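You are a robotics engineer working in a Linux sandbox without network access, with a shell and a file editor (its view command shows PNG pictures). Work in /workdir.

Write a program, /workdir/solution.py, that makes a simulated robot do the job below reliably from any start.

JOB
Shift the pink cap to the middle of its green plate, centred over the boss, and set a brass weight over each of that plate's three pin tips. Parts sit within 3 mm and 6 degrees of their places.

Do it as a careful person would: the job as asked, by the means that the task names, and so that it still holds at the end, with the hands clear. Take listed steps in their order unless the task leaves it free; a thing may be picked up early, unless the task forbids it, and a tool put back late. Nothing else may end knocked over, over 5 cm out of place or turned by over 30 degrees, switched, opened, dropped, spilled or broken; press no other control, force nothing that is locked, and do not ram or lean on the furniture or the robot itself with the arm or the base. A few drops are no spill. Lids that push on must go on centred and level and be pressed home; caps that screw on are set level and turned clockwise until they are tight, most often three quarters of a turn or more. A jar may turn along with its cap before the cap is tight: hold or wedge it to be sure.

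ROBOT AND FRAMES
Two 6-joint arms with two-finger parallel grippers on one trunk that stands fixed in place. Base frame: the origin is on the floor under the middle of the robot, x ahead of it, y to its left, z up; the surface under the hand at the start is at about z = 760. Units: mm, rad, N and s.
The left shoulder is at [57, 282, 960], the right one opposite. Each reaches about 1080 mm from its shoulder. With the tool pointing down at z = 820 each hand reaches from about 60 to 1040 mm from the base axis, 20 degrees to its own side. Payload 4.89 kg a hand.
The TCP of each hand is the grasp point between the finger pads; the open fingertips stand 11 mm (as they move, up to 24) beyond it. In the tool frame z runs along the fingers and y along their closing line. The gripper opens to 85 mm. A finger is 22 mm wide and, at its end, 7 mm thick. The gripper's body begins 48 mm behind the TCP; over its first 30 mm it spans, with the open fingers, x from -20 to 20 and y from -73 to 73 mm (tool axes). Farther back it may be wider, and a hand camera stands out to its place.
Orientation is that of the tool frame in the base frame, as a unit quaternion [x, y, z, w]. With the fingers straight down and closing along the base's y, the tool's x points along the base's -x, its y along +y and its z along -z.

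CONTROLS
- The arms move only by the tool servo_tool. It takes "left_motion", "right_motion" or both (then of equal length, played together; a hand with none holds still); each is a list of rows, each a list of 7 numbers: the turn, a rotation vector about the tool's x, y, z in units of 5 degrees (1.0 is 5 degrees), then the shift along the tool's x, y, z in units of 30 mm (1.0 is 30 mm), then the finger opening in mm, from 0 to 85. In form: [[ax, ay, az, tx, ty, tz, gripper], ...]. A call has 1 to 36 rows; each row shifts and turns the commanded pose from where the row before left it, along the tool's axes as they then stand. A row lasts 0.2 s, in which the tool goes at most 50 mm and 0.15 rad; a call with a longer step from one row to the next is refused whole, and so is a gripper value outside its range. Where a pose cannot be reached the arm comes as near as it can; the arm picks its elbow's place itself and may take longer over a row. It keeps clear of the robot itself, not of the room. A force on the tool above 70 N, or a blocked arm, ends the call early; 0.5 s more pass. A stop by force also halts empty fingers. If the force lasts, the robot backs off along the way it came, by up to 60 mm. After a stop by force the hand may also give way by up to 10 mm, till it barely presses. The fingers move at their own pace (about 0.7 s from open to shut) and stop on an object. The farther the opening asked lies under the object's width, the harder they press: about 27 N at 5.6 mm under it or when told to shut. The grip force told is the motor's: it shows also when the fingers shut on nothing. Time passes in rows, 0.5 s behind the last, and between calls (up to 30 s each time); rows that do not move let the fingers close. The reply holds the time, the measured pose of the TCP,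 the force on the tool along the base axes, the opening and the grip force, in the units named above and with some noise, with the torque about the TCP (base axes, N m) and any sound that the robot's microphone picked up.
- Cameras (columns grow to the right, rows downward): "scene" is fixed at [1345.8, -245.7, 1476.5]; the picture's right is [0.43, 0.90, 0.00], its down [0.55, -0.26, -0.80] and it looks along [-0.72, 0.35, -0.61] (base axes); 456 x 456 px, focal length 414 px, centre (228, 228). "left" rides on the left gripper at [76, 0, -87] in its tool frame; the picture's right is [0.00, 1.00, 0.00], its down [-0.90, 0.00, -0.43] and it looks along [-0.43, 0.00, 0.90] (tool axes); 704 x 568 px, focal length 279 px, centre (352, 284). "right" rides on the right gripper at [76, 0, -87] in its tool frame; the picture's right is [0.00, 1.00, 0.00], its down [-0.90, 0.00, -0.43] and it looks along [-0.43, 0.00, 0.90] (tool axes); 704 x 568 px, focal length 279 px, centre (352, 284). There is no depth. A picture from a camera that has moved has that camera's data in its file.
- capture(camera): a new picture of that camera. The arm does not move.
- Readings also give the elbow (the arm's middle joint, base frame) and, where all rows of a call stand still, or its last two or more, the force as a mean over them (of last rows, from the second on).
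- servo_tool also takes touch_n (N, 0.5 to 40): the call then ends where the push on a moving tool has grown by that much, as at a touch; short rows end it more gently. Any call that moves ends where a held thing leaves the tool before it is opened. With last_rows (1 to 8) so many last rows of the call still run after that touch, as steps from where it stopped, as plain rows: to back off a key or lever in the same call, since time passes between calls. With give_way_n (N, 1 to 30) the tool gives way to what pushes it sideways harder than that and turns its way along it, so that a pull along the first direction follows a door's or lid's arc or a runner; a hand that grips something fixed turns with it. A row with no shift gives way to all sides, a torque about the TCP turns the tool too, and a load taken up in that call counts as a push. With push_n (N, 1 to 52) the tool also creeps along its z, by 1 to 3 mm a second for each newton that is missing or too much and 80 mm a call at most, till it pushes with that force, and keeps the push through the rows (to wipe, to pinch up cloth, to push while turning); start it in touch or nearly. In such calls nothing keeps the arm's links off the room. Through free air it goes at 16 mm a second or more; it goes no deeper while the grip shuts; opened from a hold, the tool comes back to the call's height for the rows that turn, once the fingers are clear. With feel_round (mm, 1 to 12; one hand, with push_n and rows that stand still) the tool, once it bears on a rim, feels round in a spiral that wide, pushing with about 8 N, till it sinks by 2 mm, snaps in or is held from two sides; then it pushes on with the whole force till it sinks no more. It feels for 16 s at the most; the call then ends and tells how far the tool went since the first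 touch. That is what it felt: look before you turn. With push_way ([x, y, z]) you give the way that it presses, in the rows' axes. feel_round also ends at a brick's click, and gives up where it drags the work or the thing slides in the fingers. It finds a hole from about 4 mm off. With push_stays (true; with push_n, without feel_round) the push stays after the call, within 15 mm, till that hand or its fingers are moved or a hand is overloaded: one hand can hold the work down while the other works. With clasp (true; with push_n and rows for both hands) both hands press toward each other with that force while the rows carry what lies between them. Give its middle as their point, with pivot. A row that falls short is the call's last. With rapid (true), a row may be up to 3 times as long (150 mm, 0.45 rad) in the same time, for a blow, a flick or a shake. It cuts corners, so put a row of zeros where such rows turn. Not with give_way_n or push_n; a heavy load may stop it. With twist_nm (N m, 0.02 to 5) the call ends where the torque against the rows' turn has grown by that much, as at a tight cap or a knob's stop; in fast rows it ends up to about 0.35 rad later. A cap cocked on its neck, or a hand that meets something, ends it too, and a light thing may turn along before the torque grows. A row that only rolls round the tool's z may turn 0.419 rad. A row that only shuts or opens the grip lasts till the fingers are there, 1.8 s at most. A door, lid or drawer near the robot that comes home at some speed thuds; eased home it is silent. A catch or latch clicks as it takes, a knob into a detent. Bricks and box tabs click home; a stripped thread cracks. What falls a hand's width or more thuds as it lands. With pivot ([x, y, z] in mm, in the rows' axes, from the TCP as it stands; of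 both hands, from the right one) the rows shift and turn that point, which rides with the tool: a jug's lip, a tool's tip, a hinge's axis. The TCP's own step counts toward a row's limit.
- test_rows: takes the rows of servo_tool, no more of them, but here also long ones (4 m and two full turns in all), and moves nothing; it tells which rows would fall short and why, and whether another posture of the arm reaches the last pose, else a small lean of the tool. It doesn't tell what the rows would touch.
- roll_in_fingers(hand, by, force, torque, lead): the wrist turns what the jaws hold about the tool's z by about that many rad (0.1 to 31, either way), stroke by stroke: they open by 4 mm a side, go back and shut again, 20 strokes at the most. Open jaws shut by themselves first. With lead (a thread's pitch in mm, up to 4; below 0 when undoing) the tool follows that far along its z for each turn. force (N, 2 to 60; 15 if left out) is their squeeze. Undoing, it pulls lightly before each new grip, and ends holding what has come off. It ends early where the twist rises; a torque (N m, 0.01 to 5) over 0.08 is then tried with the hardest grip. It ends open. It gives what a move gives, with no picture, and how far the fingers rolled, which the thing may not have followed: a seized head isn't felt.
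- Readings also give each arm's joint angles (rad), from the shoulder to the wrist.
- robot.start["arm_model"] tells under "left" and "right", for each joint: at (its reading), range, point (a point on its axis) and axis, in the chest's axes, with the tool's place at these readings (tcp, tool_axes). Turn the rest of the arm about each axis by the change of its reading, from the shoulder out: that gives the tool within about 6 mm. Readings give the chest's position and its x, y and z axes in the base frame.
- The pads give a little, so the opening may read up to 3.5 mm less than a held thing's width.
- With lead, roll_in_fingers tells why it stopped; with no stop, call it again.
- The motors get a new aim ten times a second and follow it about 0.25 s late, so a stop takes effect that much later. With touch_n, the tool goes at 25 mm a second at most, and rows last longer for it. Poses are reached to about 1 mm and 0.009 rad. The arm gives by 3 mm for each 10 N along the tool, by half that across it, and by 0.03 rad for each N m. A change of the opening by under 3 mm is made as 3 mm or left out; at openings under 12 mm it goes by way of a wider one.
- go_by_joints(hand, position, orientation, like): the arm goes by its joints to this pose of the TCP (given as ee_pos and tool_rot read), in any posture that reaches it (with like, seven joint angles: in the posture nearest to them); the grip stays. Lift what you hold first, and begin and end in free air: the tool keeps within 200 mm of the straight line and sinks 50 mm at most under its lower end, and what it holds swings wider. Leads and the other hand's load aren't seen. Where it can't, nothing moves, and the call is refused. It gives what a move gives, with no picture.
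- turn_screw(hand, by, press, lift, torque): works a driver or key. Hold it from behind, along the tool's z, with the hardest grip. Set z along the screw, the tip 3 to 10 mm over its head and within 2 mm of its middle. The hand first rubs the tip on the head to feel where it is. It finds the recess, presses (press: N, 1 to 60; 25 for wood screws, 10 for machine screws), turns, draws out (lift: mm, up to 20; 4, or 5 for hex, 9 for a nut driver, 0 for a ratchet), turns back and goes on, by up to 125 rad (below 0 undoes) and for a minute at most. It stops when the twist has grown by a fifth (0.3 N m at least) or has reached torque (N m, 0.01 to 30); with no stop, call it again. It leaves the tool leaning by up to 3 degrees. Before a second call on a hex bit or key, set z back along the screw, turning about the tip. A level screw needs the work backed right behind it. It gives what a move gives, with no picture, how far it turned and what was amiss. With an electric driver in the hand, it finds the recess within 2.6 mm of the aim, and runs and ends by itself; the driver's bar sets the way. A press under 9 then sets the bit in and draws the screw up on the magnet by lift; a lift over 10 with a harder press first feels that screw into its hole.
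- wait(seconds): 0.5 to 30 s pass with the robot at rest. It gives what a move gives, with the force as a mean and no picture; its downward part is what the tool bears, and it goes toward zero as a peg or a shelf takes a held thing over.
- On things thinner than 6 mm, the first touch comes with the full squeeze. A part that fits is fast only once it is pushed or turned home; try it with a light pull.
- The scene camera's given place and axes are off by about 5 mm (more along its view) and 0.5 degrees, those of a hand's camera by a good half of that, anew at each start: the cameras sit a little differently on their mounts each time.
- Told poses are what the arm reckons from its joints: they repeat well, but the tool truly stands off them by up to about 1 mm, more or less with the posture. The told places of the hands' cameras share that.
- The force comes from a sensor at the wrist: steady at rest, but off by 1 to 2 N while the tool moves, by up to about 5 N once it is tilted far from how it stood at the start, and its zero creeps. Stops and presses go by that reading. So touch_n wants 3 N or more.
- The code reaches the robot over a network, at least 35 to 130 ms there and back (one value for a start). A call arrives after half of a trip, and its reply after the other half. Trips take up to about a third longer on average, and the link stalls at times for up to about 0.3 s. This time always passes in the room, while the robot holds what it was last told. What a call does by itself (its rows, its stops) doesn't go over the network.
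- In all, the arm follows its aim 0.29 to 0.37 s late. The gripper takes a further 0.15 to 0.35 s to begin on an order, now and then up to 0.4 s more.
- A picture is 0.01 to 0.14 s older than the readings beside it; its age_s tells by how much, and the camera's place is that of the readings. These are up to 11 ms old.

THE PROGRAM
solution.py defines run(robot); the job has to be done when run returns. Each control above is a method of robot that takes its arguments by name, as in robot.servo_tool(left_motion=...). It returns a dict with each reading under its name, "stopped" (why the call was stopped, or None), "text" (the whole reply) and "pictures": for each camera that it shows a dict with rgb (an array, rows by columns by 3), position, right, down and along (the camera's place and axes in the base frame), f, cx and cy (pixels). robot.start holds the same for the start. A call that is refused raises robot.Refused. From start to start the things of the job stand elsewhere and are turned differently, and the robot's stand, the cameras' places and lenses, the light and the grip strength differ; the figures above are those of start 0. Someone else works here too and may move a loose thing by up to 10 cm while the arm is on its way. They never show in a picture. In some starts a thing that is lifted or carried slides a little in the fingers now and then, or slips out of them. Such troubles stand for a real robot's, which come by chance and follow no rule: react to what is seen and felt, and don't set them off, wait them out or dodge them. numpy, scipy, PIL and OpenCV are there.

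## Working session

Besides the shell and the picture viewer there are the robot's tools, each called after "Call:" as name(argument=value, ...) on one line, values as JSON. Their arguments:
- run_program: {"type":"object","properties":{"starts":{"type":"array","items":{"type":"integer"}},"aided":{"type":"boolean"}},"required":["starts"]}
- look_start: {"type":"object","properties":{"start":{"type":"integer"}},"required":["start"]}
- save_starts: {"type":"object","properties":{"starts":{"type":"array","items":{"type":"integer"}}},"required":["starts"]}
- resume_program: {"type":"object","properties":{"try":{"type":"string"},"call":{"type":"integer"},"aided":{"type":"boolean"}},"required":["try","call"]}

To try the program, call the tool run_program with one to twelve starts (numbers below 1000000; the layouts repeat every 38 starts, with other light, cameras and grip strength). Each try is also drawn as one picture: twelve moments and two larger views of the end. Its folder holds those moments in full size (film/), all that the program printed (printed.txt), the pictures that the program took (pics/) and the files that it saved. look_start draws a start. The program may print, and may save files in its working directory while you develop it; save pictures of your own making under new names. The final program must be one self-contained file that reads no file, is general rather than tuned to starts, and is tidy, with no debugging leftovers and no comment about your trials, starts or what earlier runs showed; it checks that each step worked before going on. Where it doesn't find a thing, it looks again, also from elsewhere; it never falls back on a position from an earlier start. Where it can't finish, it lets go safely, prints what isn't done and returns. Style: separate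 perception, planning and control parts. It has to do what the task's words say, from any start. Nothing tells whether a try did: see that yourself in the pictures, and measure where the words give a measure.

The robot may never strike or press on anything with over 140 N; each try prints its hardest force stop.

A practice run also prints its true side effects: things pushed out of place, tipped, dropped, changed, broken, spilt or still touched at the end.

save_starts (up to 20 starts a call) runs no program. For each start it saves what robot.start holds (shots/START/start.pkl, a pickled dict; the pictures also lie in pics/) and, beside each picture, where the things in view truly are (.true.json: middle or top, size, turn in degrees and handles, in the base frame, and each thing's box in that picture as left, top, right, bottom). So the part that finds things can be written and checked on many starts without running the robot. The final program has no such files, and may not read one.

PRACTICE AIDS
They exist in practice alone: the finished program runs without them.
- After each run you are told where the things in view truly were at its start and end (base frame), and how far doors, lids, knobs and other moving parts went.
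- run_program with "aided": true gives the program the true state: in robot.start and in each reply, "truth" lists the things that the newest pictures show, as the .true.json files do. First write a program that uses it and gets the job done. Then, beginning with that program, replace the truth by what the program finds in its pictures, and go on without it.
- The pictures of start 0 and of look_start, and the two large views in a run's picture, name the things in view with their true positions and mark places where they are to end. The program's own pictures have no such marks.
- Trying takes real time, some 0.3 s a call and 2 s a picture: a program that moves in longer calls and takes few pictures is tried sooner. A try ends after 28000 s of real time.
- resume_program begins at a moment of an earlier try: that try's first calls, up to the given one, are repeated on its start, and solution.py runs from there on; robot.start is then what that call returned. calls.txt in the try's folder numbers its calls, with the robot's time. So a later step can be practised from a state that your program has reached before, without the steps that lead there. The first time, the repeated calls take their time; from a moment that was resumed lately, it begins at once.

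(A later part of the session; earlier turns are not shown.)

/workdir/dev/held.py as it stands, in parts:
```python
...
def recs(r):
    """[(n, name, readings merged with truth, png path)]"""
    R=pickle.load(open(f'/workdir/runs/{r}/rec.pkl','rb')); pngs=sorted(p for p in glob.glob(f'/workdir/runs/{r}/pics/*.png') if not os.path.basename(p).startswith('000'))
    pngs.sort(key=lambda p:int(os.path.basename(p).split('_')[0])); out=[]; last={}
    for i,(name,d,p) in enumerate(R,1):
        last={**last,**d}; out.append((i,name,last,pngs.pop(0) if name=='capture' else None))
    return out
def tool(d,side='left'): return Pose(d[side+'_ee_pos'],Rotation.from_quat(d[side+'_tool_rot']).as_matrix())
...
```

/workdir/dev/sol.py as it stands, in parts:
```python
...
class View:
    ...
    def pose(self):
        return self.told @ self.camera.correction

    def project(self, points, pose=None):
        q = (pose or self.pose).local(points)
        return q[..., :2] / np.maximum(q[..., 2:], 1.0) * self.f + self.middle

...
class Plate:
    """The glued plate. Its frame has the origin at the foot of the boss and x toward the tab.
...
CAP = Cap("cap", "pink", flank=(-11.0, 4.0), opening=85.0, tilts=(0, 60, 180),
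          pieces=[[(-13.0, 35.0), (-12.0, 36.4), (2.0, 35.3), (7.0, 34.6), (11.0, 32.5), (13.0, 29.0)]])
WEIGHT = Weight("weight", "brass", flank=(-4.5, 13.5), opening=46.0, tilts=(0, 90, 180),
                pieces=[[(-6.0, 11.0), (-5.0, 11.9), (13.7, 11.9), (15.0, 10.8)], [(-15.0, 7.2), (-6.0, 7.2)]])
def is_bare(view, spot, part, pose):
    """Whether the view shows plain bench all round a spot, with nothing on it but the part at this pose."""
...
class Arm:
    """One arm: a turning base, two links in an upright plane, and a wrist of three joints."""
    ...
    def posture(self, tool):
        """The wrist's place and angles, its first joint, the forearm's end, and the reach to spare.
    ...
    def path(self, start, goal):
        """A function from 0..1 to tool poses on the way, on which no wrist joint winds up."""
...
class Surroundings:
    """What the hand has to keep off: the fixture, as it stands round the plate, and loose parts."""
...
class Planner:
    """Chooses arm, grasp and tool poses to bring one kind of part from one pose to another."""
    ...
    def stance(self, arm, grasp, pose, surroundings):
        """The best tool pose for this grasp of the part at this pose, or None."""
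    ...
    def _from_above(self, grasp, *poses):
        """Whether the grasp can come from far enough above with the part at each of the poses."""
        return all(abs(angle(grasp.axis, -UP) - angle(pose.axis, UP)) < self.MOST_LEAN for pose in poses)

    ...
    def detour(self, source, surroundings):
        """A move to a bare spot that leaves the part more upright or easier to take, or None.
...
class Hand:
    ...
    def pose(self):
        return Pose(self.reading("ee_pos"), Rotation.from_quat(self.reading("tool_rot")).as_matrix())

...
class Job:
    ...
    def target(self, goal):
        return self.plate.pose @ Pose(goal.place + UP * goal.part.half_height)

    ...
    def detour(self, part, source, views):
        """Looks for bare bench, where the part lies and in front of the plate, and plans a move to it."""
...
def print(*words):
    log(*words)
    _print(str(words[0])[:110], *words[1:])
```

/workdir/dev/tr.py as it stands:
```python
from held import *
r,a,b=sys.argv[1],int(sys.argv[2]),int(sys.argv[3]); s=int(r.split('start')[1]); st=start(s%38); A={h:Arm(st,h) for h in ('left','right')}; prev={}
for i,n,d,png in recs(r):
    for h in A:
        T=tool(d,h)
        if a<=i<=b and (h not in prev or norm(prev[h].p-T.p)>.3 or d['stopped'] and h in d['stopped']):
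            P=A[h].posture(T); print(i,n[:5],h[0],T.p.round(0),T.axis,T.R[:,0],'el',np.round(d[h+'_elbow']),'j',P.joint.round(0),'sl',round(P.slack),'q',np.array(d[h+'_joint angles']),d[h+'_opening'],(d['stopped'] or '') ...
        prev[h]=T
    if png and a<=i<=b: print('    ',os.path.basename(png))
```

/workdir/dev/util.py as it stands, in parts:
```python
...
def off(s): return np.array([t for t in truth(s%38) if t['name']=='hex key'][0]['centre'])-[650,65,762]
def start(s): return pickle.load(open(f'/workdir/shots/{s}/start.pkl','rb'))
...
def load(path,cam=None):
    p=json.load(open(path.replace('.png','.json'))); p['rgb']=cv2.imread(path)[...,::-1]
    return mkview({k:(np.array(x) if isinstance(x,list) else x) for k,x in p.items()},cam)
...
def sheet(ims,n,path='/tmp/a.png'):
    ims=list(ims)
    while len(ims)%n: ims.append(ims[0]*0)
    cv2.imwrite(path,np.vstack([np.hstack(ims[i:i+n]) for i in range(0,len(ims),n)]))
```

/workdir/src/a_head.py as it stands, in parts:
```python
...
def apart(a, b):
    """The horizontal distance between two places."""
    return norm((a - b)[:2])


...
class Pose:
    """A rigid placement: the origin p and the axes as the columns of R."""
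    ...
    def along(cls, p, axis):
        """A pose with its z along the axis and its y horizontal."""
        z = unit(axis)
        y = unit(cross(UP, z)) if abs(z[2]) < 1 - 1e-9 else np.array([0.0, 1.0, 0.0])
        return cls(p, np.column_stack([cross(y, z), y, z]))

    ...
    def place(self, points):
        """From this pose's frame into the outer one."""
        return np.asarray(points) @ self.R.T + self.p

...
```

```bash
cd /workdir; for s in 0 3; do grep -v -E "^(audit|slid)" runs/019_start$s/log.txt | sed -E 's/  +/ /g; s/\[ /[/g; s/\.([0-9])[0-9]/.\1/g' | cut -c1-190; echo; done
```

```text
calibrated left 4 [980.8 224.3 802.0] 841 [-2.5 -1.4 -1.7]
inspect cap [880.9 161.1 812. ] [880.4 156.1 816. ] [880.2 155.0 816.3] [-0. 0. 1.] 0.9
move left 5.4 [980.8 224.3 815.0] [-0. 0. 1.] pick [882.7 151.3 827.2] [0.1 -0.2 -0.9] [0.5 -0.8 0.2] put [0.2 -0.1 -0.9] [0.8 -0.5 0.2]
pick cap [-0.2 -0.1 0.4] held [-6.4 0.5 9.8] planned [-7.0 -0.2 9.3] 73.1 26.4
DROP at [984.2 222.8 846.2] [('p', [968.0, 217.0, 815.0], 0), ('b', [495.0, -73.0, 775.0], 0), ('b', [646.0, -151.0, 775.0], 0), ('b', [559.0, 4.0, 775.0], 0)]
Trouble: the held thing left the tool (test).
inspect cap [984.4 223.2 816.3] [966.6 218.1 816. ] [967.1 217.4 815.1] [-0. -0. 1.] 1.0
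move left 6.6 [980.8 224.3 815.0] [-0. 0. 1.] pick [970.7 214.8 826.0] [0.2 -0.1 -0.9] [0.7 -0.5 0.2] put [0.2 -0.1 -0.9] [0.8 -0.5 0.2]
pick cap [0.1 0.2 -0.2] held [-5.5 0.2 10.8] planned [-7.1 0.2 9.3] 73.1 26.7
put cap True [0.1 0.4 0.0] slack 33.6
inspect weight [646.5 -147.7 772. ] [646.0 -150.5 780. ] [645.3 -150.6 775.3] [-0. 0. 1.] 1.0
move left 2.6 [1077.8 131.0 817.0] [-0. 0. 1.] pick [641.4 -141.0 792.9] [0.2 -0.6 -0.7] [0.2 -0.6 0.7] put [0.6 -0.2 -0.7] [0.6 -0.2 0.7]
pick weight [-0.0 -0.0 0.0] held [-5.4 0.5 19.4] planned [-5.2 -0.1 19.7] 23.7 26.3
put weight True [0.1 -0.3 0.5] slack 20.3
inspect weight [496.8 -74.2 776. ] [493.3 -72.5 784. ] [494.4 -73.1 775.4] [0. 0. 1.] 1.0
move left 2.1 [1077.7 248.3 817.0] [-0. 0. 1.] pick [500.0 -80.3 793.9] [-0.4 0.5 -0.7] [-0.4 0.6 0.6] put [0.5 -0.3 -0.7] [0.6 -0.4 0.6]
pick weight [-0.3 0.1 -0.0] held [-4.9 0.5 19.1] planned [-5.1 0.1 19.8] 23.9 25.6
DROP at [1051.5 237.4 892. ] [('p', [978.0, 239.0, 815.0], 0), ('b', [1019.0, 157.0, 817.0], 180), ('b', [1079.0, 131.0, 817.0], 0), ('b', [559.0, 4.0, 775.0], 0)]
Trouble: the held thing left the tool (test).
inspect weight [1050.6 238.9 775.4] [1018.5 157.7 816. ] [1017.9 157.5 817.9] [0. -0. -1.] 1.0
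move left 12.3 [510.9 153.7 771.9 ] [-0.5 0.8 0. ] pick [1004.1 147.5 830.2] [0.6 0.4 -0.5] [0.4 0.3 0.8] put [-0.2 0.5 -0.8] [0.4 -0.7 -0.5]
pick weight [-0.6 0.3 0.0] held [-1.5 1.4 18.9] planned [-0.1 0.6 21.2] 23.7 26.7
put weight True [0.3 -0.2 0.4] slack 249.8
inspect weight [510.9 153.7 771.9 ] [507.9 151.7 776. ] [509.5 151.5 772.4] [-0.5 0.8 0. ] 0.9
move right 6.6 [509.5 151.5 775. ] [0. 0. 1.] pick [502.7 163.3 792.0] [0.2 -0.3 -0.9] [-0.4 0.7 -0.4] put [-0.6 0.6 -0.4] [-0.2 0.3 0.9]
calibrated right 3 [981.2 223.3 801.3] 669 [0.3 -0.8 2.1]
pick weight [-0.6 -0.3 0.0] held [-3.0 -1.4 23.0] planned [-4.1 0.7 23.5] 23.9 26.3
put weight True [0.8 0.0 0.6] slack 183.6
inspect weight [509.5 151.5 775. ] [510.6 152.5 780. ] [511.0 152.2 774.9] [-0. 0. 1.] 1.1
move left 3.4 [1077.7 248.3 817.0] [-0. 0. 1.] pick [510.1 161.3 793.4] [0.0 -0.6 -0.7] [0.0 -0.7 0.6] put [0.5 -0.3 -0.7] [0.6 -0.4 0.6]
pick weight [-0.7 1.2 -0.0] held [-3.1 0.4 19.8] planned [-3.8 -0.5 20.8] 23.9 26.3
Trouble: stopped in row 8 (left hand): the held thing left the tool; the commanded pose is now the measured one.
inspect weight [509.9 163.2 774.9] [509.8 155.1 784. ] [510.4 155.9 775.5] [-0. 0. 1.] 1.0
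move left 1.9 [1077.7 248.3 817.0] [-0. 0. 1.] pick [509.4 165.0 794.0] [0.0 -0.6 -0.7] [0.0 -0.7 0.6] put [0.5 -0.3 -0.7] [0.6 -0.4 0.6]
pick weight [-0.1 0.3 0.0] held [-3.9 0.5 20. ] planned [-4.6 -0.0 20.2] 23.9 26.5
put weight True [-0.1 0.1 -0.4] slack 27.8
inspect cap [980.8 224.3 815.0] [977.4 239.8 816. ] [977.8 239.5 815.2] [-0. 0. 1.] 1.0
move left 6.5 [980.8 224.3 815.0] [-0. 0. 1.] pick [981.6 237.1 826.0] [0.2 -0.1 -0.9] [0.8 -0.5 0.2] put [0.2 -0.1 -0.9] [0.8 -0.5 0.2]
pick cap [0.1 0.0 -0.4] held [-5.9 0.4 10.4] planned [-7.1 0.1 9.3] 73.1 26.4
put cap True [-0.0 1.2 -0.0] slack 34.1
inspect weight [494.4 -73.1 775.4] [557.9 3.1 784. ] [558.6 4.1 775.2] [-0. 0. 1.] 1.0
move left 0.7 [866.1 131.0 817.0] [-0. 0. 1.] pick [558.6 4.1 792.3] [0. -0. -1.] [0.5 -0.8 0. ] put [0. -0. -1.] [0.7 -0.6 0. ]
pick weight [-0.3 0.9 0.0] held [1.6 0.5 16.6] planned [0.9 0.2 17.1] 23.9 25.8
put weight True [-0.7 0.3 0.5] slack 60.5
Done: the cap and the three weights are in place.

calibrated left 4 [931.0 275.0 802.0] 650 [0.1 -0.9 6.6 ]
inspect cap [827.8 226.9 816. ] [826.1 228.5 816. ] [827.3 229.0 816.3] [-0. 0. 1.] 0.8
move left 3.7 [931.0 275.0 815.0] [0. 0. 1.] pick [827.3 229.0 825.5] [0. -0. -1.] [0.7 -0.6 0. ] put [-0. -0. -1.] [0.8 -0.5 0. ]
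pick cap [0.4 0.2 0.5] held [0.9 0.1 8.4] planned [-0.1 0.4 9.2] 72.4 31.7
put cap True [0.1 -0.5 1.9 ] slack 35.8
inspect weight [564.2 -16.4 788. ] [565.1 -14.9 780. ] [565.8 -14.8 775.4] [-0. 0. 1.] 1.0
move left 1.6 [1027.4 181.0 817.0] [0. 0. 1.] pick [563.9 -10.0 795.8 ] [0.1 -0.3 -0.9] [0.3 -0.8 0.4] put [0.3 -0.1 -0.9] [0.8 -0.3 0.4]
pick weight [0.6 0.6 -0.0] held [-4.2 0.2 21.2] planned [-3.5 0.8 20.8] 23.6 31.2
Trouble: stopped in row 8 (left hand): the held thing left the tool; the commanded pose is now the measured one.
inspect weight [564.9 -10.2 775.4] [567.7 -13.2 780. ] [568.4 -13.4 775.3] [-0. 0. 1.] 0.9
move left 1.6 [1027.4 181.0 817.0] [0. 0. 1.] pick [565.8 -8.9 795.7] [0.2 -0.3 -0.9] [0.4 -0.7 0.4] put [0.3 -0.1 -0.9] [0.8 -0.3 0.4]
pick weight [0.6 1.0 -0.0] held [-2.8 0.2 20.7] planned [-3.3 1.1 20.9] 23.6 30.8
DROP at [734.6 60.9 892. ] [('p', [931.0, 273.0, 815.0], 0), ('b', [568.0, -80.0, 775.0], 0), ('b', [585.0, 9.0, 775.0], 180), ('b', [559.0, -127.0, 775.0], 0)]
Trouble: the held thing left the tool (test).
inspect weight [568.4 -13.4 775.3] [584.1 9.8 776. ] [584.3 10.1 775.5] [-0. 0. -1.] 1.0
move left 9.0 [461.0 277.5 771.9 ] [-0.5 0.8 0. ] pick [573.9 18.8 790.7] [0.3 -0.2 -0.9] [-0.6 0.5 -0.4] put [-0.4 0.7 -0.4] [-0.2 0.3 0.9]
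pick weight [-0.6 -0.0 -0.1] held [-6.5 0.3 20.1] planned [-6.3 0.4 19.7] 23.9 31.3
put weight True [-0.2 -0.2 -1.8] slack 257.9
inspect weight [461.0 277.5 771.9 ] [467.8 279.8 776. ] [468.6 279.2 772.8] [-0.5 0.8 -0. ] 0.9
move right 6.4 [461.0 277.5 775. ] [0. 0. 1.] pick [461.6 291.0 792.4 ] [0.2 -0.3 -0.9] [-0.4 0.7 -0.4] put [-0.2 0.8 -0.4] [-0.1 0.4 0.9]
calibrated right 3 [930.8 273.6 801.4] 585 [-1.9 -1.5 -2.2]
pick weight [-1.0 -0.5 -0.2 ] held [-2.6 -0.5 23.9] planned [-4.1 1.1 23.5] 23.6 31.8
Trouble: the right hand did not get where it was sent.
Trouble: the right hand did not get where it was sent.
inspect weight [468.6 279.2 772.8] [468. 278.1 772. ] [468.7 277.1 771.8] [-0.5 0.8 -0. ] 1.0
move right 4.9 [411.0 277.8 775. ] [0. 0. 1.] pick [461.7 288.8 791.4] [0.2 -0.3 -0.9] [-0.4 0.7 -0.4] put [-0.2 0.8 -0.4] [-0.1 0.4 0.9]
pick weight [-0.7 0.4 -0.1] held [-3.5 -0.5 24.1] planned [-4.8 0.4 23.8] 23.6 31.4
put weight True [-0.2 0.0 0.4] slack 266.9
inspect weight [411.0 277.8 775. ] [412.1 277.4 780. ] [411.6 277.4 775.0] [0. 0. 1.] 1.1
move left 3.3 [1027.4 181.0 817.0] [0. 0. 1.] pick [414.8 281.5 795.4] [-0.2 -0.3 -0.9] [-0.5 -0.7 0.4] put [0.3 -0.1 -0.9] [0.8 -0.3 0.4]
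pick weight [0.7 1.3 0.0] held [-3.8 0.2 20.5] planned [-2.4 -0.2 21.3] 23.9 31.2
put weight True [-0.2 0.2 0.4] slack 23.9
inspect weight [568.4 -13.4 775.3] [561.7 -75.4 792. ] [567.1 -78.5 775.3] [-0. -0. 1.] 0.9
move left 1.4 [1028.0 298.3 817.0] [0. 0. 1.] pick [564.6 -73.3 795.4] [0.1 -0.3 -0.9] [0.4 -0.8 0.3] put [0.3 -0.1 -0.9] [0.8 -0.4 0.3]
pick weight [1.0 0.7 0.0] held [-0.6 0.2 21.5] planned [-1.3 1.3 20.9 ] 23.6 31.3
put weight True [-0.4 -0.3 -0.8] slack 23.7
inspect weight [568.4 -13.4 775.3] [557.1 -125.5 780. ] [557.4 -126.2 775.4] [-0. 0. 1.] 1.0
move left 0.7 [815.7 182.5 817.0] [0. 0. 1.] pick [557.4 -126.2 792.5] [0. -0. -1.] [0.3 -0.9 0. ] put [-0. -0. -1.] [0.7 -0.6 0. ]
pick weight [1.6 0.9 -0.0] held [0.2 0.2 16.2] planned [0.2 1.9 17.1] 23.9 31.5
DROP at [815.7 182.8 892. ] [('p', [931.0, 273.0, 815.0], 0), ('b', [1028.0, 298.0, 817.0], 0), ('b', [1029.0, 181.0, 817.0], 0), ('b', [823.0, 111.0, 765.0], 90)]
Trouble: the held thing left the tool (test).
inspect weight [816.5 181.2 775.4] [824.4 111.6 768. ] [821.8 111.8 764.9] [1. 0.0 0.0] 0.8
move left 3.0 [461.0 277.5 771.9 ] [-0.5 0.8 0. ] pick [825.4 111.6 786.7] [0.0 0.0 -1. ] [-1. -0.0 -0.0] put [-0.0 -0.0 -1. ] [0.5 -0.8 -0. ]
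pick weight [1.3 -0.6 -0.0] held [4. 0.3 22.2] planned [5.8 0.6 21.5] 23.6 31.7
Trouble: stopped in row 24 (left hand): the held thing left the tool; the commanded pose is now the measured one.
inspect weight [460.7 282.1 764.9] [457.4 257.8 776. ] [457.7 256.8 772.9 ] [-0.4 0.9 -0. ] 0.8
move right 6.4 [815.7 182.5 817.0] [0. 0. 1.] pick [452. 269.2 792.4] [0.1 -0.3 -0.9] [-0.3 0.8 -0.4] put [0.0 0.9 -0.4] [0.0 0.4 0.9]
pick weight [-0.8 -0.1 -0.0] held [-3.8 -0.5 24.2] planned [-4.2 0.8 23.6 ] 23.6 30.9
put weight True [-0.3 0.3 1.1] slack 75.6
Done: the cap and the three weights are in place.
```

```bash
cd /workdir; for s in 5 7 9; do grep -v -E "^(audit|slid|pick)" runs/019_start$s/log.txt | sed -E 's/  +/ /g; s/\[ /[/g; s/([0-9]{2,})\.[0-9]*/\1/g; s/\.([0-9])[0-9]/.\1/g' | cut -c1-170 | uniq -c -w 30 | sed -E 's/^ +//' | head -52; echo; done
```

```text
1 calibrated left 4 [931 123 802] 894 [-2.4 0.2 6.0]
1 inspect cap [825 134 812 ] [820 131 816 ] [821 132 816] [-0. 0. 1.] 0.9
1 move left 5.2 [931 123 815] [0. 0. 1.] pick [824 129 826] [0.1 -0.1 -0.9] [0.7 -0.6 0.1] put [0.1 -0.1 -0.9] [0.7 -0.6 0.1]
1 DROP at [935 120 844 ] [('p', [934, 123, 815], 0), ('b', [570, -230, 775], 0), ('b', [453, -263, 775], 0), ('b', [527, -278, 775], 0)]
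1 Trouble: the held thing left the tool (test).
1 inspect cap [935 120 816] [933 123 816 ] [933 122 815] [0. 0. 1.] 1.0
1 move left 6.4 [931 123 815] [0. 0. 1.] pick [938 119 825] [0.1 -0.1 -0.9] [0.7 -0.6 0.1] put [0.1 -0.1 -0.9] [0.7 -0.6 0.1]
1 put cap True [-0.3 -0.4 -0.5] slack 33
1 inspect weight [525 -275 780 ] [526 -278 780 ] [526 -278 775] [-0. 0. 1.] 1.1
1 move left 2.4 [1028 29 817] [0. 0. 1.] pick [529 -269 793] [-0.2 -0.6 -0.7] [-0.2 -0.7 0.6] put [0.5 -0.3 -0.7] [0.6 -0.3 0.6]
1 DROP at [700 -185 892 ] [('p', [931, 124, 815], 0), ('b', [570, -230, 775], 0), ('b', [453, -263, 775], 0), ('b', [618, -237, 775], 0)]
1 Trouble: the held thing left the tool (test).
1 inspect weight [700 -185 775] [617 -236 780 ] [617 -236 775] [0. 0. 1.] 1.0
1 move left 2.1 [1028 29 817] [0. 0. 1.] pick [625 -231 793] [-0.5 -0.3 -0.7] [-0.6 -0.4 0.6] put [0.5 -0.3 -0.7] [0.6 -0.3 0.6]
1 Trouble: stopped in row 5 (left hand): the held thing left the tool; the commanded pose is now the measured one.
1 inspect weight [644 -222 775] [618 -200 772 ] [619 -202 772] [0.0 1. -0. ] 1.0
1 move left 6.7 [1028 29 817] [0. 0. 1.] pick [619 -184 791 ] [-0.0 -0.5 -0.8] [0.0 0.8 -0.5] put [0.5 -0.6 -0.5] [0.3 -0.4 0.8]
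1 Trouble: stopped in row 22 (left hand): the held thing left the tool; the commanded pose is now the measured one.
1 inspect weight [858 -58 772] [738 -118 776 ] [737 -118 777] [0.5 0.8 -0.0] 0.8
1 move left 7.4 [1028 29 817] [0. 0. 1.] pick [746 -103 794] [-0.3 -0.5 -0.7] [-0.3 -0.6 0.6] put [0.7 0.0 -0.6] [-0.6 -0.0 -0.7]
1 put weight True [-0.3 0.2 1.5] slack 30
1 round False [0.0 0.1 -0.9]
1 put weight True [1.2 -0.1 2.3] slack 31
1 round False [0.8 -0.1 -0.6]
1 put weight True [0.9 0.3 1.5] slack 30
1 round False [2.1 -0.4 -0.4]
1 Trouble: stopped in row 19 (left hand): the held thing left the tool; the commanded pose is now the measured one.
1 Trouble: the weight does not come to rest at its place.
1 inspect weight [737 -118 777] [776 -54 776 ] [775 -54 772] [0.9 0.3 -0. ] 0.9
1 inspect weight [619 -202 772] [568 -230 780 ] [569 -230 775] [0. 0. 1.] 1.0
1 move left 1.8 [1028 29 817] [0. 0. 1.] pick [566 -221 793] [0.2 -0.6 -0.7] [0.2 -0.7 0.6] put [0.5 -0.3 -0.7] [0.6 -0.3 0.6]
1 put weight True [-0.2 0.7 -0.1] slack 25
1 inspect weight [737 -118 777] [776 -54 776 ] [775 -54 772 ] [0.9 0.3 -0. ] 0.9
1 inspect weight [450 -271 772 ] [452 -263 780 ] [453 -263 775] [-0. 0. 1.] 1.1
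1 move left 1.6 [1028 147 817] [0. 0. 1.] pick [452 -256 795] [0.0 -0.4 -0.8] [0.1 -0.8 0.5 ] put [0.4 -0.3 -0.8] [0.7 -0.5 0.5 ]
1 Trouble: stopped in row 8 (left hand): the held thing left the tool; the commanded pose is now the measured one.
1 inspect weight [453 -256 775] [429 -284 776 ] [431 -284 772] [-0.7 -0.6 -0. ] 0.9
1 move left 7.1 [1028 147 817] [0. 0. 1.] pick [418 -296 791] [0.4 0.3 -0.8] [-0.6 -0.5 -0.5] put [0.7 0.3 -0.5] [0.5 0.2 0.8]
1 Trouble: the left hand did not get where it was sent.
1 inspect weight [431 -284 772] [429 -284 776 ] [431 -284 772] [-0.7 -0.6 -0. ] 0.9
1 move left 7.1 [1028 147 817] [0. 0. 1.] pick [418 -296 791] [0.4 0.3 -0.8] [-0.6 -0.5 -0.5] put [0.7 0.3 -0.5] [0.5 0.2 0.8]
1 Trouble: the left hand did not get where it was sent.
1 inspect weight [431 -284 772] [431 -284 776 ] [431 -284 772] [-0.7 -0.6 -0. ] 0.9
1 move left 7.1 [1028 147 817] [0. 0. 1.] pick [418 -296 791] [0.4 0.3 -0.8] [-0.6 -0.5 -0.5] put [0.7 0.3 -0.5] [0.5 0.2 0.8]
1 Trouble: the left hand did not get where it was sent.
1 inspect weight [431 -284 772] [429 -284 776 ] [431 -284 772] [-0.7 -0.6 -0. ] 0.9
1 move left 7.1 [1028 147 817] [0. 0. 1.] pick [418 -296 791 ] [0.4 0.3 -0.8] [-0.6 -0.5 -0.5] put [0.7 0.3 -0.5] [0.5 0.2 0.8]
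1 Trouble: the left hand did not get where it was sent.
1 inspect weight [431 -284 772] [429 -284 776 ] [431 -284 772] [-0.7 -0.6 -0. ] 0.9
1 move left 7.1 [1028 147 817] [0. 0. 1.] pick [418 -296 791] [0.4 0.3 -0.8] [-0.6 -0.5 -0.5] put [0.7 0.3 -0.5] [0.5 0.2 0.8]
1 Trouble: the left hand did not get where it was sent.
1 inspect weight [431 -284 772] [429 -284 776 ] [431 -284 772] [-0.7 -0.6 -0. ] 0.9

1 calibrated left 4 [881 124 802 ] 897 [-0.8 0.2 -4.4]
1 inspect cap [848 54 816 ] [851 54 816 ] [852 55 817] [-0. 0.0 1. ] 0.7
1 move left 3.8 [881 124 815 ] [-0. 0. 1.] pick [852 55 826] [0. -0.0 -1. ] [0.0 -1. 0.0] put [0. -0. -1.] [0.7 -0.6 0. ]
1 DROP at [870 99 892 ] [('p', [859, 73, 816], 2), ('b', [487, -134, 775], 0), ('b', [665, -57, 775], 0), ('b', [448, -241, 775], 0)]
1 Trouble: the held thing left the tool (test).
1 inspect cap [870 99 817] [857 72 816 ] [859 72 816] [0. 0. 1.] 0.7
1 move left 3.7 [881 124 815 ] [-0. 0. 1.] pick [859 72 825] [-0. -0. -1.] [0.6 -0.7 0. ] put [0. -0. -1.] [0.7 -0.6 0. ]
1 put cap True [0.2 -0.4 -0.2] slack 46
1 inspect weight [663 -54 784 ] [665 -57 784 ] [665 -57 775] [-0. -0. 1.] 0.9
1 move left 1.6 [978 30 817 ] [-0. 0. 1.] pick [661 -53 795 ] [0.2 -0.3 -0.9] [0.5 -0.7 0.4] put [0.3 -0.2 -0.9] [0.7 -0.4 0.4]
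1 DROP at [697 -42 892 ] [('p', [881, 123, 815], 0), ('b', [487, -134, 775], 0), ('b', [666, -56, 775], 0), ('b', [448, -241, 775], 0)]
1 Trouble: the held thing left the tool (test).
1 inspect weight [698 -42 775] [666 -55 784 ] [665 -55 775] [-0. -0. 1.] 0.9
1 move left 1.6 [978 30 817 ] [-0. 0. 1.] pick [662 -51 795] [0.2 -0.3 -0.9] [0.6 -0.6 0.4] put [0.3 -0.2 -0.9] [0.7 -0.4 0.4]
1 put weight True [-0.3 -0.1 -0.3] slack 23
1 inspect weight [488 -132 780 ] [486 -133 780 ] [487 -134 775] [-0. -0. 1.] 0.9
1 move left 1.4 [978 147 817 ] [-0. 0. 1.] pick [485 -129 795] [0.0 -0.2 -0.9] [0.3 -0.9 0.2] put [0.2 -0.1 -0.9] [0.8 -0.5 0.2]
1 DROP at [686 -18 892 ] [('p', [881, 123, 815], 0), ('b', [570, -89, 775], 0), ('b', [978, 30, 817], 0), ('b', [448, -241, 775], 0)]
1 Trouble: the held thing left the tool (test).
1 inspect weight [687 -17 775] [570 -91 780 ] [568 -88 775 ] [0. -0. 1.] 0.8
1 move left 1.4 [978 147 817 ] [-0. 0. 1.] pick [567 -84 795] [0.1 -0.2 -0.9] [0.4 -0.8 0.2] put [0.2 -0.1 -0.9] [0.8 -0.5 0.2]
1 put weight True [-0.1 0.0 -0.1 ] slack 25
1 inspect weight [487 -134 775] [447 -242 780 ] [447 -241 775] [-0. -0. 1.] 1.0
1 move left 0.7 [766 31 817 ] [-0. 0. 1.] pick [447 -241 792] [0. 0. -1.] [0.1 -0.9 -0. ] put [0. -0. -1.] [0.6 -0.7 0. ]
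1 DROP at [708 -16 892 ] [('p', [881, 123, 815], 0), ('b', [978, 148, 817], 0), ('b', [978, 30, 817], 0), ('b', [-647, -381, 14], 76)]
1 Trouble: the held thing left the tool (test).
2 inspect weight [587 397 768 ] [586 412 820 ] [588 410 817] [0. 0. 1.] 0.4
4 inspect weight [582 -412 776 ] [576 -408 760 ] [548 -430 678] [-0.2 0.8 -0.5] 0.2
4 inspect weight [551 -381 760 ] [544 -408 760 ] [530 -388 774] [0. -0. 1.] 0.3
1 There is no weight that can be taken.
4 inspect weight [588 392 776 ] [579 387 800 ] [588 392 772] [-1. -0.0 -0. ] 0.3
4 inspect weight [582 -412 776 ] [576 -408 760 ] [558 -445 708] [-0.2 0.9 0.0] 0.2
4 inspect weight [551 -381 760 ] [544 -409 760 ] [539 -399 751] [-0.0 -0.8 0.6 ] 0.1
1 There is no weight that can be taken.
1 Not done: a weight over the near corner pin.

1 calibrated left 4 [882 173 802 ] 930 [2.8 -3.1 -5.8]
2 inspect cap [784 150 820 ] [781 151 816 ] [782 152 817] [0.0 -0.0 1. ] 0.6
1 move left 3.7 [882 173 815 ] [-0. 0. 1.] pick [783 151 825] [-0. -0. -1.] [0.7 -0.6 0. ] put [0. -0. -1.] [0.7 -0.6 0. ]
1 put cap True [0.7 0.1 0.0] slack 62
1 inspect weight [544 -106 784 ] [540 -108 784 ] [539 -107 775 ] [-0. -0. 1.] 0.8
1 move left 1.6 [978 79 817 ] [-0. 0. 1.] pick [542 -102 795] [-0.2 -0.2 -0.9] [-0.5 -0.7 0.3] put [0.2 -0.1 -0.9] [0.7 -0.5 0.3]
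1 Trouble: stopped in row 7 (left hand): the held thing left the tool; the commanded pose is now the measured one.
1 inspect weight [654 -64 775 ] [590 -94 784 ] [587 -92 774] [-0. -0. 1.] 0.7
1 move left 1.4 [978 79 817 ] [-0. 0. 1.] pick [585 -87 795] [0.1 -0.3 -0.9] [0.4 -0.8 0.3] put [0.2 -0.1 -0.9] [0.7 -0.5 0.3]
1 put weight True [-1.1 -0.0 0.5] slack 24
1 inspect weight [539 -107 775 ] [548 -194 780 ] [548 -195 774] [-0. -0. 1.] 0.9
1 move left 1.3 [979 196 817 ] [-0. 0. 1.] pick [546 -191 795] [0.0 -0.2 -0.9] [0.3 -0.9 0.2] put [0.2 -0.1 -0.9] [0.7 -0.5 0.2]
1 DROP at [977 197 859] [('p', [882, 174, 815], 0), ('b', [937, 189, 814], 90), ('b', [978, 80, 817], 0), ('b', [430, -72, 775], 0)]
1 Trouble: the held thing left the tool (test).
1 inspect weight [977 197 774] [934 191 816 ] [936 189 814] [-0.9 0.2 -0. ] 0.8
1 inspect weight [539 -107 775 ] [432 -71 784 ] [429 -70 775 ] [-0. -0. 1.] 0.8
1 move left 1.3 [979 196 817 ] [-0. 0. 1.] pick [428 -66 795] [0.1 -0.2 -0.9] [0.3 -0.9 0.2] put [0.2 -0.1 -0.9] [0.7 -0.5 0.2]
1 Trouble: stopped in row 7 (left hand): the held thing left the tool; the commanded pose is now the measured one.
1 inspect weight [429 -67 775] [438 -68 784 ] [437 -67 775] [-0. -0. 1.] 0.8
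1 move left 1.3 [979 196 817 ] [-0. 0. 1.] pick [435 -63 795] [0.1 -0.2 -0.9] [0.3 -0.9 0.2] put [0.2 -0.1 -0.9] [0.7 -0.5 0.2]
1 Trouble: stopped in row 7 (left hand): the held thing left the tool; the commanded pose is now the measured one.
1 inspect weight [437 -61 775] [438 -65 784 ] [436 -64 775] [0. -0. 1.] 0.8
1 move left 1.3 [979 196 817 ] [-0. 0. 1.] pick [434 -60 795] [0.1 -0.2 -0.9] [0.3 -0.9 0.2] put [0.2 -0.1 -0.9] [0.7 -0.5 0.2]
1 put weight True [-0.6 0.1 -0.2] slack 34
2 inspect weight [594 455 792 ] [587 469 776 ] [589 460 817 ] [-0. 0. 1.] 0.4
4 inspect weight [541 -347 776 ] [544 -364 760 ] [534 -362 771 ] [0.0 1. 0. ] 0.2
2 inspect weight [557 456 776 ] [592 469 776 ] [589 460 817] [-0. 0. 1.] 0.4
1 inspect weight [962 182 776 ] [935 191 816 ] [936 189 814] [-0.9 0.2 -0. ] 0.7
4 inspect weight [590 -326 800 ] [573 -357 760 ] [567 -377 730] [-0.4 0.8 -0.0] 0.1
4 inspect weight [574 -350 776 ] [575 -357 760 ] [576 -332 771] [0.1 -0.9 0. ] 0.3
1 There is no weight that can be taken.
1 inspect weight [948 161 776 ] [935 190 816 ] [936 189 814] [-0.9 0.2 -0. ] 0.7
4 inspect weight [574 -350 776 ] [574 -356 760 ] [573 -337 762] [-0.1 0.9 0.2] 0.2
4 inspect weight [549 -325 776 ] [570 -353 760 ] [576 -336 771] [0.1 -0.9 -0. ] 0.2
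2 inspect weight [557 456 776 ] [592 469 776 ] [590 461 814] [-0.6 -0.7 0. ] 0.3
2 inspect weight [589 451 776 ] [589 469 776 ] [589 460 817] [-0. -0. 1.] 0.4
1 There is no weight that can be taken.
1 Not done: a weight over the near corner pin.
```

```bash
cd /workdir/dev; cat > t24.py <<'E'
from held import *
ims=[]
for r,s in (('019_start9',9),('019_start5',5),('019_start0',0)):
    pl=Pose(np.array([981.5,224.5,802])+off(s)); n=0
    for i,name,d,png in recs(r):
        if png and 'left' in png or png and 'right' in png:
            h='left' if 'left' in os.path.basename(png) else 'right'; T=tool(d,h)
            if abs(T.p[2]-1000)<2 and apart(T.p,pl.place([-500,0,0]))<130 and n<1:
                v=load(png); n+=1
                print(r,i,png[-14:],T.p,T.axis,[is_bare(v,pl.place([x,y,-42]),WEIGHT,Pose((900,100,773))) for x in (-470,-520) for y in (0,-70,70,-140,140)])
                im=v.rgb[...,::-1].copy()
                for x in (-470,-520):
                    q=v.project(pl.place([[x+a,b,-42] for a,b in ((-80,-130),(80,-130),(80,130),(-80,130))])); cv2.polylines(im,[q.astype('i4')],True,(0,255,0))
                ims.append(im)
sheet(ims,2)
E
python t24.py; python tr.py 019_start5 0 1000 | grep -A1 -B1 "\[ *4[0-9][0-9]\. *-[23][0-9][0-9]\. *8[0-9][0-9]" | head -8 | cut -c1-220; python - <<'E'
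from held import *
A=Arm(start(3),'right'); prev=None
for i,n,d,png in recs('019_start3'):
    T=tool(d,'right')
    if T.p[1]>200 and T.p[2]<850 and n!='capture': P=A.posture(T); print(i,T.p,T.axis,'w',P.wrist.round(),'j',P.joint.round(),'el',np.round(d['right_elbow']),np.array(d['right_joint angles']))
print(start(3)['arm_model']['left']['range'])
E
```

```text
019_start9 91 s/115_left.png [ 381.6  211.3 1000.8] [ 0.06 -0.07 -1.  ] [False, False, False, False, False, True, True, False, False, False]
019_start5 124 s/155_left.png [410.  202.9 998.6] [ 0.22 -0.26 -0.94] [False, True, False, False, False, True, True, False, True, False]
019_start0 87 s/108_left.png [463.7 288.3 999.6] [ 0.27 -0.21 -0.94] [False, True, False, False, False, False, False, False, True, False]
     213_left.png
178 servo l [ 453. -257.  840.] [ 0.09 -0.5  -0.86] [ 0.15 -0.85  0.5 ] el [ 256.  216. 1278.] j [ 367.  -73. 1006.] sl 250 q [0.78 0.73 0.   1.61 2.78 1.28 2.59] 45.6 
     215_left.png
--
     218_left.png
183 servo l [ 454. -256.  826.] [ 0.09 -0.5  -0.86] [ 0.14 -0.85  0.5 ] el [ 261.  211. 1271.] j [368. -73. 992.] sl 251 q [0.78 0.75 0.   1.61 2.81 1.28 2.59] 14.8 stopped in row 8 (left hand): the held thing left the t
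185 servo l [ 454. -256.  865.] [ 0.09 -0.5  -0.86] [ 0.14 -0.85  0.5 ] el [ 247.  226. 1289.] j [ 368.  -72. 1031.] sl 248 q [0.78 0.69 0.   1.6  2.73 1.28 2.59] 46.4 
186 servo l [ 552. -125.  891.] [ 0.09 -0.5  -0.86] [ 0.15 -0.85  0.5 ] el [ 254.  300. 1319.] j [ 450.   41. 1066.] sl 280 q [0.52 0.56 0.   1.71 2.63 1.18 2.34] 46.4 
94 [462.9 291.1 837.3] [ 0.22 -0.37 -0.91] w [ 411.  380. 1056.] j [ 358.  297. 1077.] el [ 258.  -95. 1150.] [1.   1.11 0.   0.65 1.54 1.96 2.09]
96 [461.9 290.9 792.2] [ 0.22 -0.37 -0.91] w [ 410.  380. 1011.] j [ 357.  297. 1032.] el [ 262.  -90. 1136.] [1.   1.14 0.   0.69 1.63 1.96 2.09]
97 [461.9 290.9 792.2] [ 0.22 -0.37 -0.91] w [ 410.  380. 1011.] j [ 357.  297. 1032.] el [ 262.  -90. 1136.] [1.   1.14 0.   0.69 1.63 1.96 2.09]
99 [461.9 290.8 822.7] [ 0.22 -0.37 -0.91] w [ 410.  379. 1042.] j [ 357.  297. 1063.] el [ 259.  -94. 1147.] [1.   1.11 0.   0.67 1.58 1.96 2.09]
100 [468.2 258.  807.1] [-0.22  0.88 -0.42] w [521.  45. 910.] j [453.   0. 852.] el [ 355. -217. 1189.] [0.58 1.   0.   1.6  3.22 0.55 2.26]
102 [466.2 259.8 804.6] [-0.22  0.88 -0.42] w [518.  47. 907.] j [451.   2. 848.] el [ 356. -215. 1185.] [0.59 1.01 0.   1.59 3.24 0.55 2.27]
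103 [462.4 289.3 810.3] [ 0.21 -0.37 -0.9 ] w [ 412.  379. 1029.] j [ 359.  297. 1051.] el [ 261.  -93. 1142.] [1.   1.13 0.   0.68 1.58 1.96 2.09]
104 [461.9 290.1 792.6] [ 0.21 -0.37 -0.9 ] w [ 411.  380. 1011.] j [ 359.  298. 1033.] el [ 262.  -89. 1135.] [1.   1.15 0.   0.68 1.61 1.96 2.09]
105 [461.9 290.1 792.6] [ 0.21 -0.37 -0.9 ] w [ 411.  380. 1011.] j [ 359.  298. 1033.] el [ 262.  -89. 1135.] [1.   1.15 0.   0.68 1.61 1.96 2.09]
106 [461.9 289.8 832.3] [ 0.21 -0.37 -0.9 ] w [ 411.  380. 1051.] j [ 359.  298. 1073.] el [ 259.  -95. 1148.] [1.   1.11 0.   0.65 1.54 1.96 2.09]
113 [461.5 288.4 836.2] [ 0.21 -0.36 -0.91] w [ 411.  377. 1056.] j [ 358.  294. 1077.] el [ 258.  -98. 1154.] [1.   1.1  0.   0.67 1.56 1.95 2.08]
115 [461.2 288.9 791.7] [ 0.21 -0.36 -0.91] w [ 412.  377. 1011.] j [ 359.  295. 1033.] el [ 262.  -91. 1138.] [1.   1.14 0.   0.71 1.63 1.95 2.08]
116 [461.2 289.9 791.5] [ 0.22 -0.37 -0.91] w [ 409.  379. 1011.] j [ 357.  296. 1031.] el [ 261.  -90. 1138.] [1.   1.14 0.   0.7  1.63 1.96 2.09]
118 [461.3 289.4 821.7] [ 0.21 -0.37 -0.91] w [ 410.  378. 1041.] j [ 357.  296. 1062.] el [ 259.  -95. 1149.] [1.   1.11 0.   0.68 1.58 1.96 2.09]
119 [418.2 258.8 809. ] [-0.28  0.86 -0.42] w [486.  50. 911.] j [418.   1. 857.] el [ 340. -211. 1202.] [0.62 0.97 0.   1.68 3.22 0.53 2.22]
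121 [418.  258.9 797.2] [-0.28  0.86 -0.42] w [486.  50. 900.] j [418.   1. 845.] el [ 345. -207. 1193.] [0.62 0.99 0.   1.67 3.24 0.53 2.22]
122 [418.  259.  789.1] [-0.28  0.86 -0.42] w [486.  50. 892.] j [418.   2. 837.] el [ 348. -205. 1186.] [0.62 1.01 0.   1.67 3.25 0.53 2.22]
123 [418.  259.  789.1] [-0.28  0.86 -0.42] w [486.  50. 892.] j [418.   2. 837.] el [ 348. -205. 1187.] [0.62 1.01 0.   1.67 3.25 0.53 2.22]
124 [417.9 258.8 828.8] [-0.28  0.86 -0.42] w [486.  50. 931.] j [418.   1. 877.] el [ 332. -216. 1216.] [0.62 0.93 0.   1.69 3.19 0.53 2.22]
209 [452.6 268.4 835.7] [ 0.18 -0.39 -0.9 ] w [ 408.  362. 1054.] j [ 355.  281. 1079.] el [ 255. -107. 1172.] [0.99 1.05 0.   0.76 1.57 1.94 2.18]
211 [451.  269.6 792.3] [ 0.18 -0.38 -0.91] w [ 408.  362. 1012.] j [ 355.  280. 1036.] el [ 259. -101. 1158.] [0.99 1.09 0.   0.8  1.65 1.94 2.18]
212 [450.9 269.6 792.4] [ 0.18 -0.38 -0.91] w [ 408.  362. 1012.] j [ 355.  280. 1036.] el [ 259. -101. 1158.] [0.99 1.09 0.   0.8  1.65 1.94 2.18]
214 [450.9 269.4 821.9] [ 0.18 -0.38 -0.91] w [ 408.  362. 1041.] j [ 355.  280. 1065.] el [ 256. -106. 1169.] [0.99 1.06 0.   0.78 1.6  1.94 2.18]
[[-2.96706, 2.96706], [-1.65806, 1.95477], [0.0, 0.0], [0.03491, 2.86234], [-1.15192, 4.76475], [-2.96706, 2.96706], [-3.05433, 3.05433]]Traceback (most recent call last):
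  File "/workdir/dev/tr.py", line 7, in <module>
    P=A[h].posture(T); print(i,n[:5],h[0],T.p.round(0),T.axis,T.R[:,0],'el',np.round(d[h+'_elbow']),'j',P.joint.round(0),'sl',round(P.slack),'q',np.array(d[h+'_joint angles']),d[h+'_opening'],(d['stopped'] or '')[:75])
                       ~~~~~^^^^^^^^^^^^^^^^^^^^^^^^^^^^^^^^^^^^^^^^^^^^^^^^^^^^^^^^^^^^^^^^^^^^^^^^^^^^^^^^^^^^^^^^^^^^^^^^^^^^^^^^^^^^^^^^^^^^^^^^^^^^^^^^^^^^^^^^^^^^^^^^^^^^^^^^^^^^^^^^^^^^^^^^^^^^^^^^^^^^^^^^^^^^^^
BrokenPipeError: [Errno 32] Broken pipe
```

View /tmp/a.png

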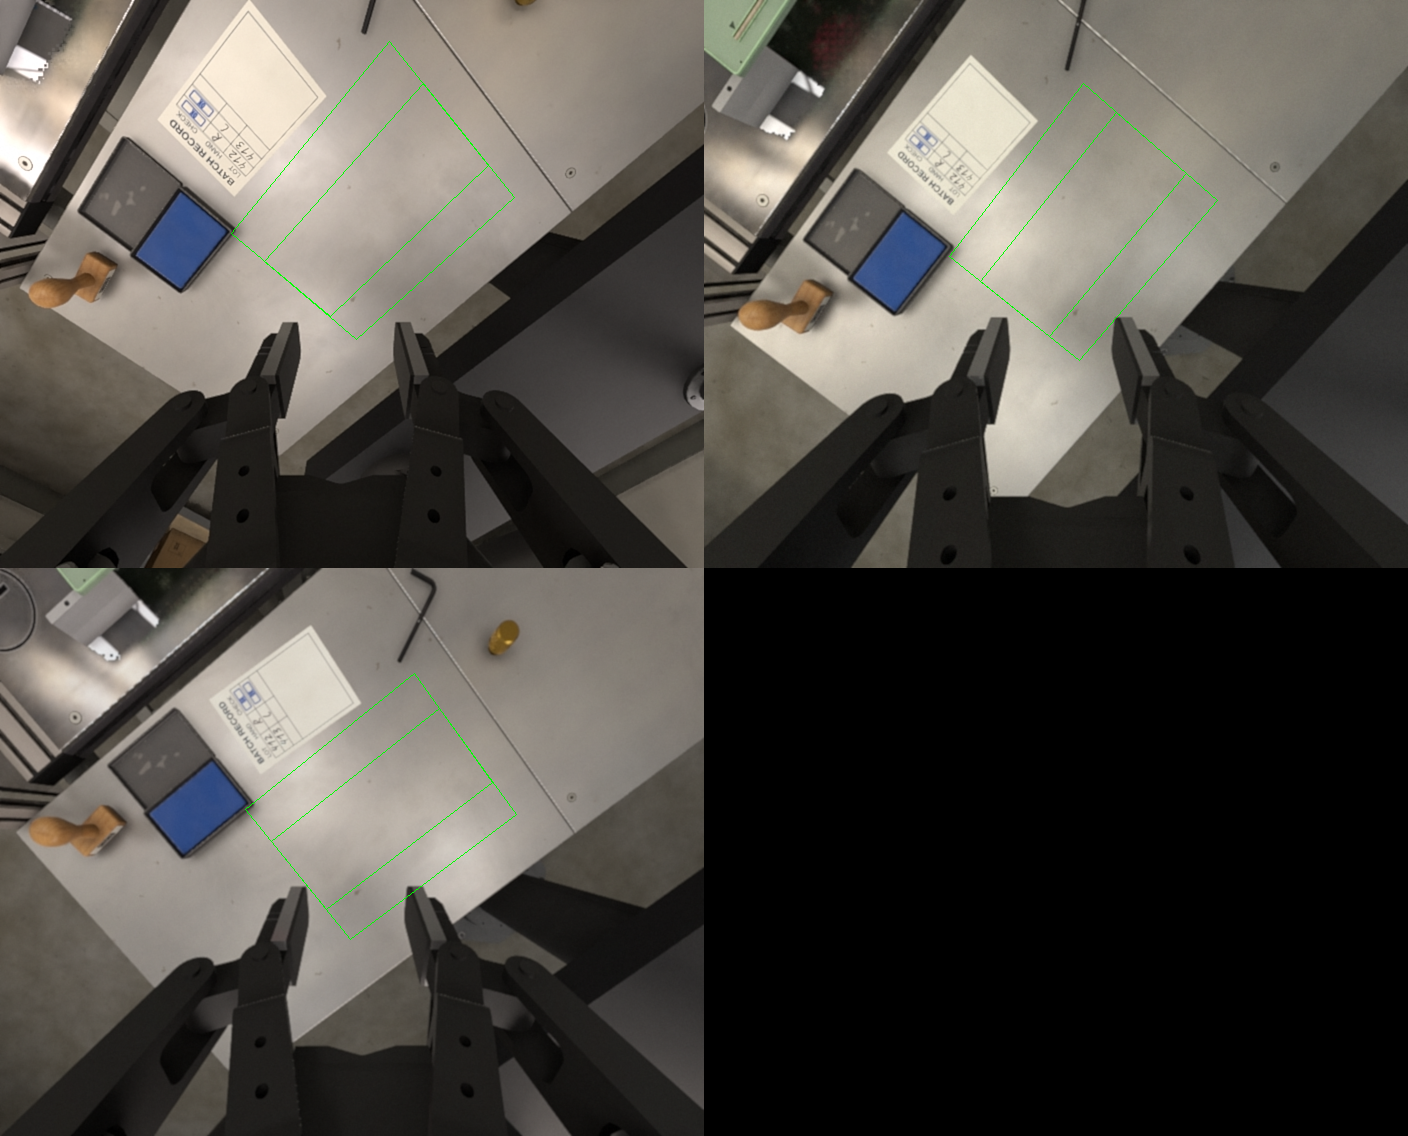

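```bash
cd /workdir/dev; grep -m1 -A0 "936.*189" ../runs/019_start9/log.txt; grep -m1 "inspect.*\[775" ../runs/019_start5/log.txt; cat > t25.py <<'E'
from util import *
P=Planner(WEIGHT,[])
for s,src,done in ((9,Pose.along((936.3,189.2,814),(-.97,.24,0)),[(CAP,(882,173,815)),(WEIGHT,(978,80,817))]),(5,Pose.along((775.4,-54.5,772),(.94,.34,0)),[(CAP,(931,124,815))])):
    st=start(s); P.arms=[Arm(st,h) for h in ('left','right')]; pl=Plate(Pose(np.array([981.5,224.5,802])+off(s)))
    S=Surroundings(pl,[(a,np.array(b,float)) for a,b in done],(),[pl.pose.place([-520,y,-42]) for y in (0,-70)])
    for arm in P.arms:
        ok=[(round(np.degrees(np.arctan2(g.tool.R[0,2],-g.tool.R[2,2]))),round(x.cost,1)) for g in P.grasps if P._from_above(g.tool,src) for x in [P.stance(arm,g.tool,src,S)] if x]
        print(s,arm.side,len(ok),sorted({a for a,b in ok}))
    m=P.detour(src,S); print(m and (m.arm.side,m.cost,m.target.axis))
E
python t25.py
```

```text
inspect weight [977.4  197.4  774.83] [934.67 191.22 816.  ] [936.29 189.83 814.16] [-0.97  0.23 -0.  ] 0.8
inspect weight [ 737.09 -118.43  777.15] [776.25 -54.   776.  ] [775.78 -54.63 772.13] [ 0.93  0.37 -0.  ] 0.97
9 left 0 []
9 right 0 []
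None
5 left 497 [-135, -130, -125, -120, -115, -110, -105, -100, -95, -90, -85, -80, -75, -70, 70, 75, 80, 85, 90, 95, 100, 105, 110, 115, 120, 125, 130, 135, 140, 145, 150]
5 right 245 [-135, -130, -125, -120, -115, -110, -105, -100, -95, -90, -85, -80, -75, -70]
('left', np.float64(2.012501438235482), array([-0.5 ,  0.87,  0.  ]))
```

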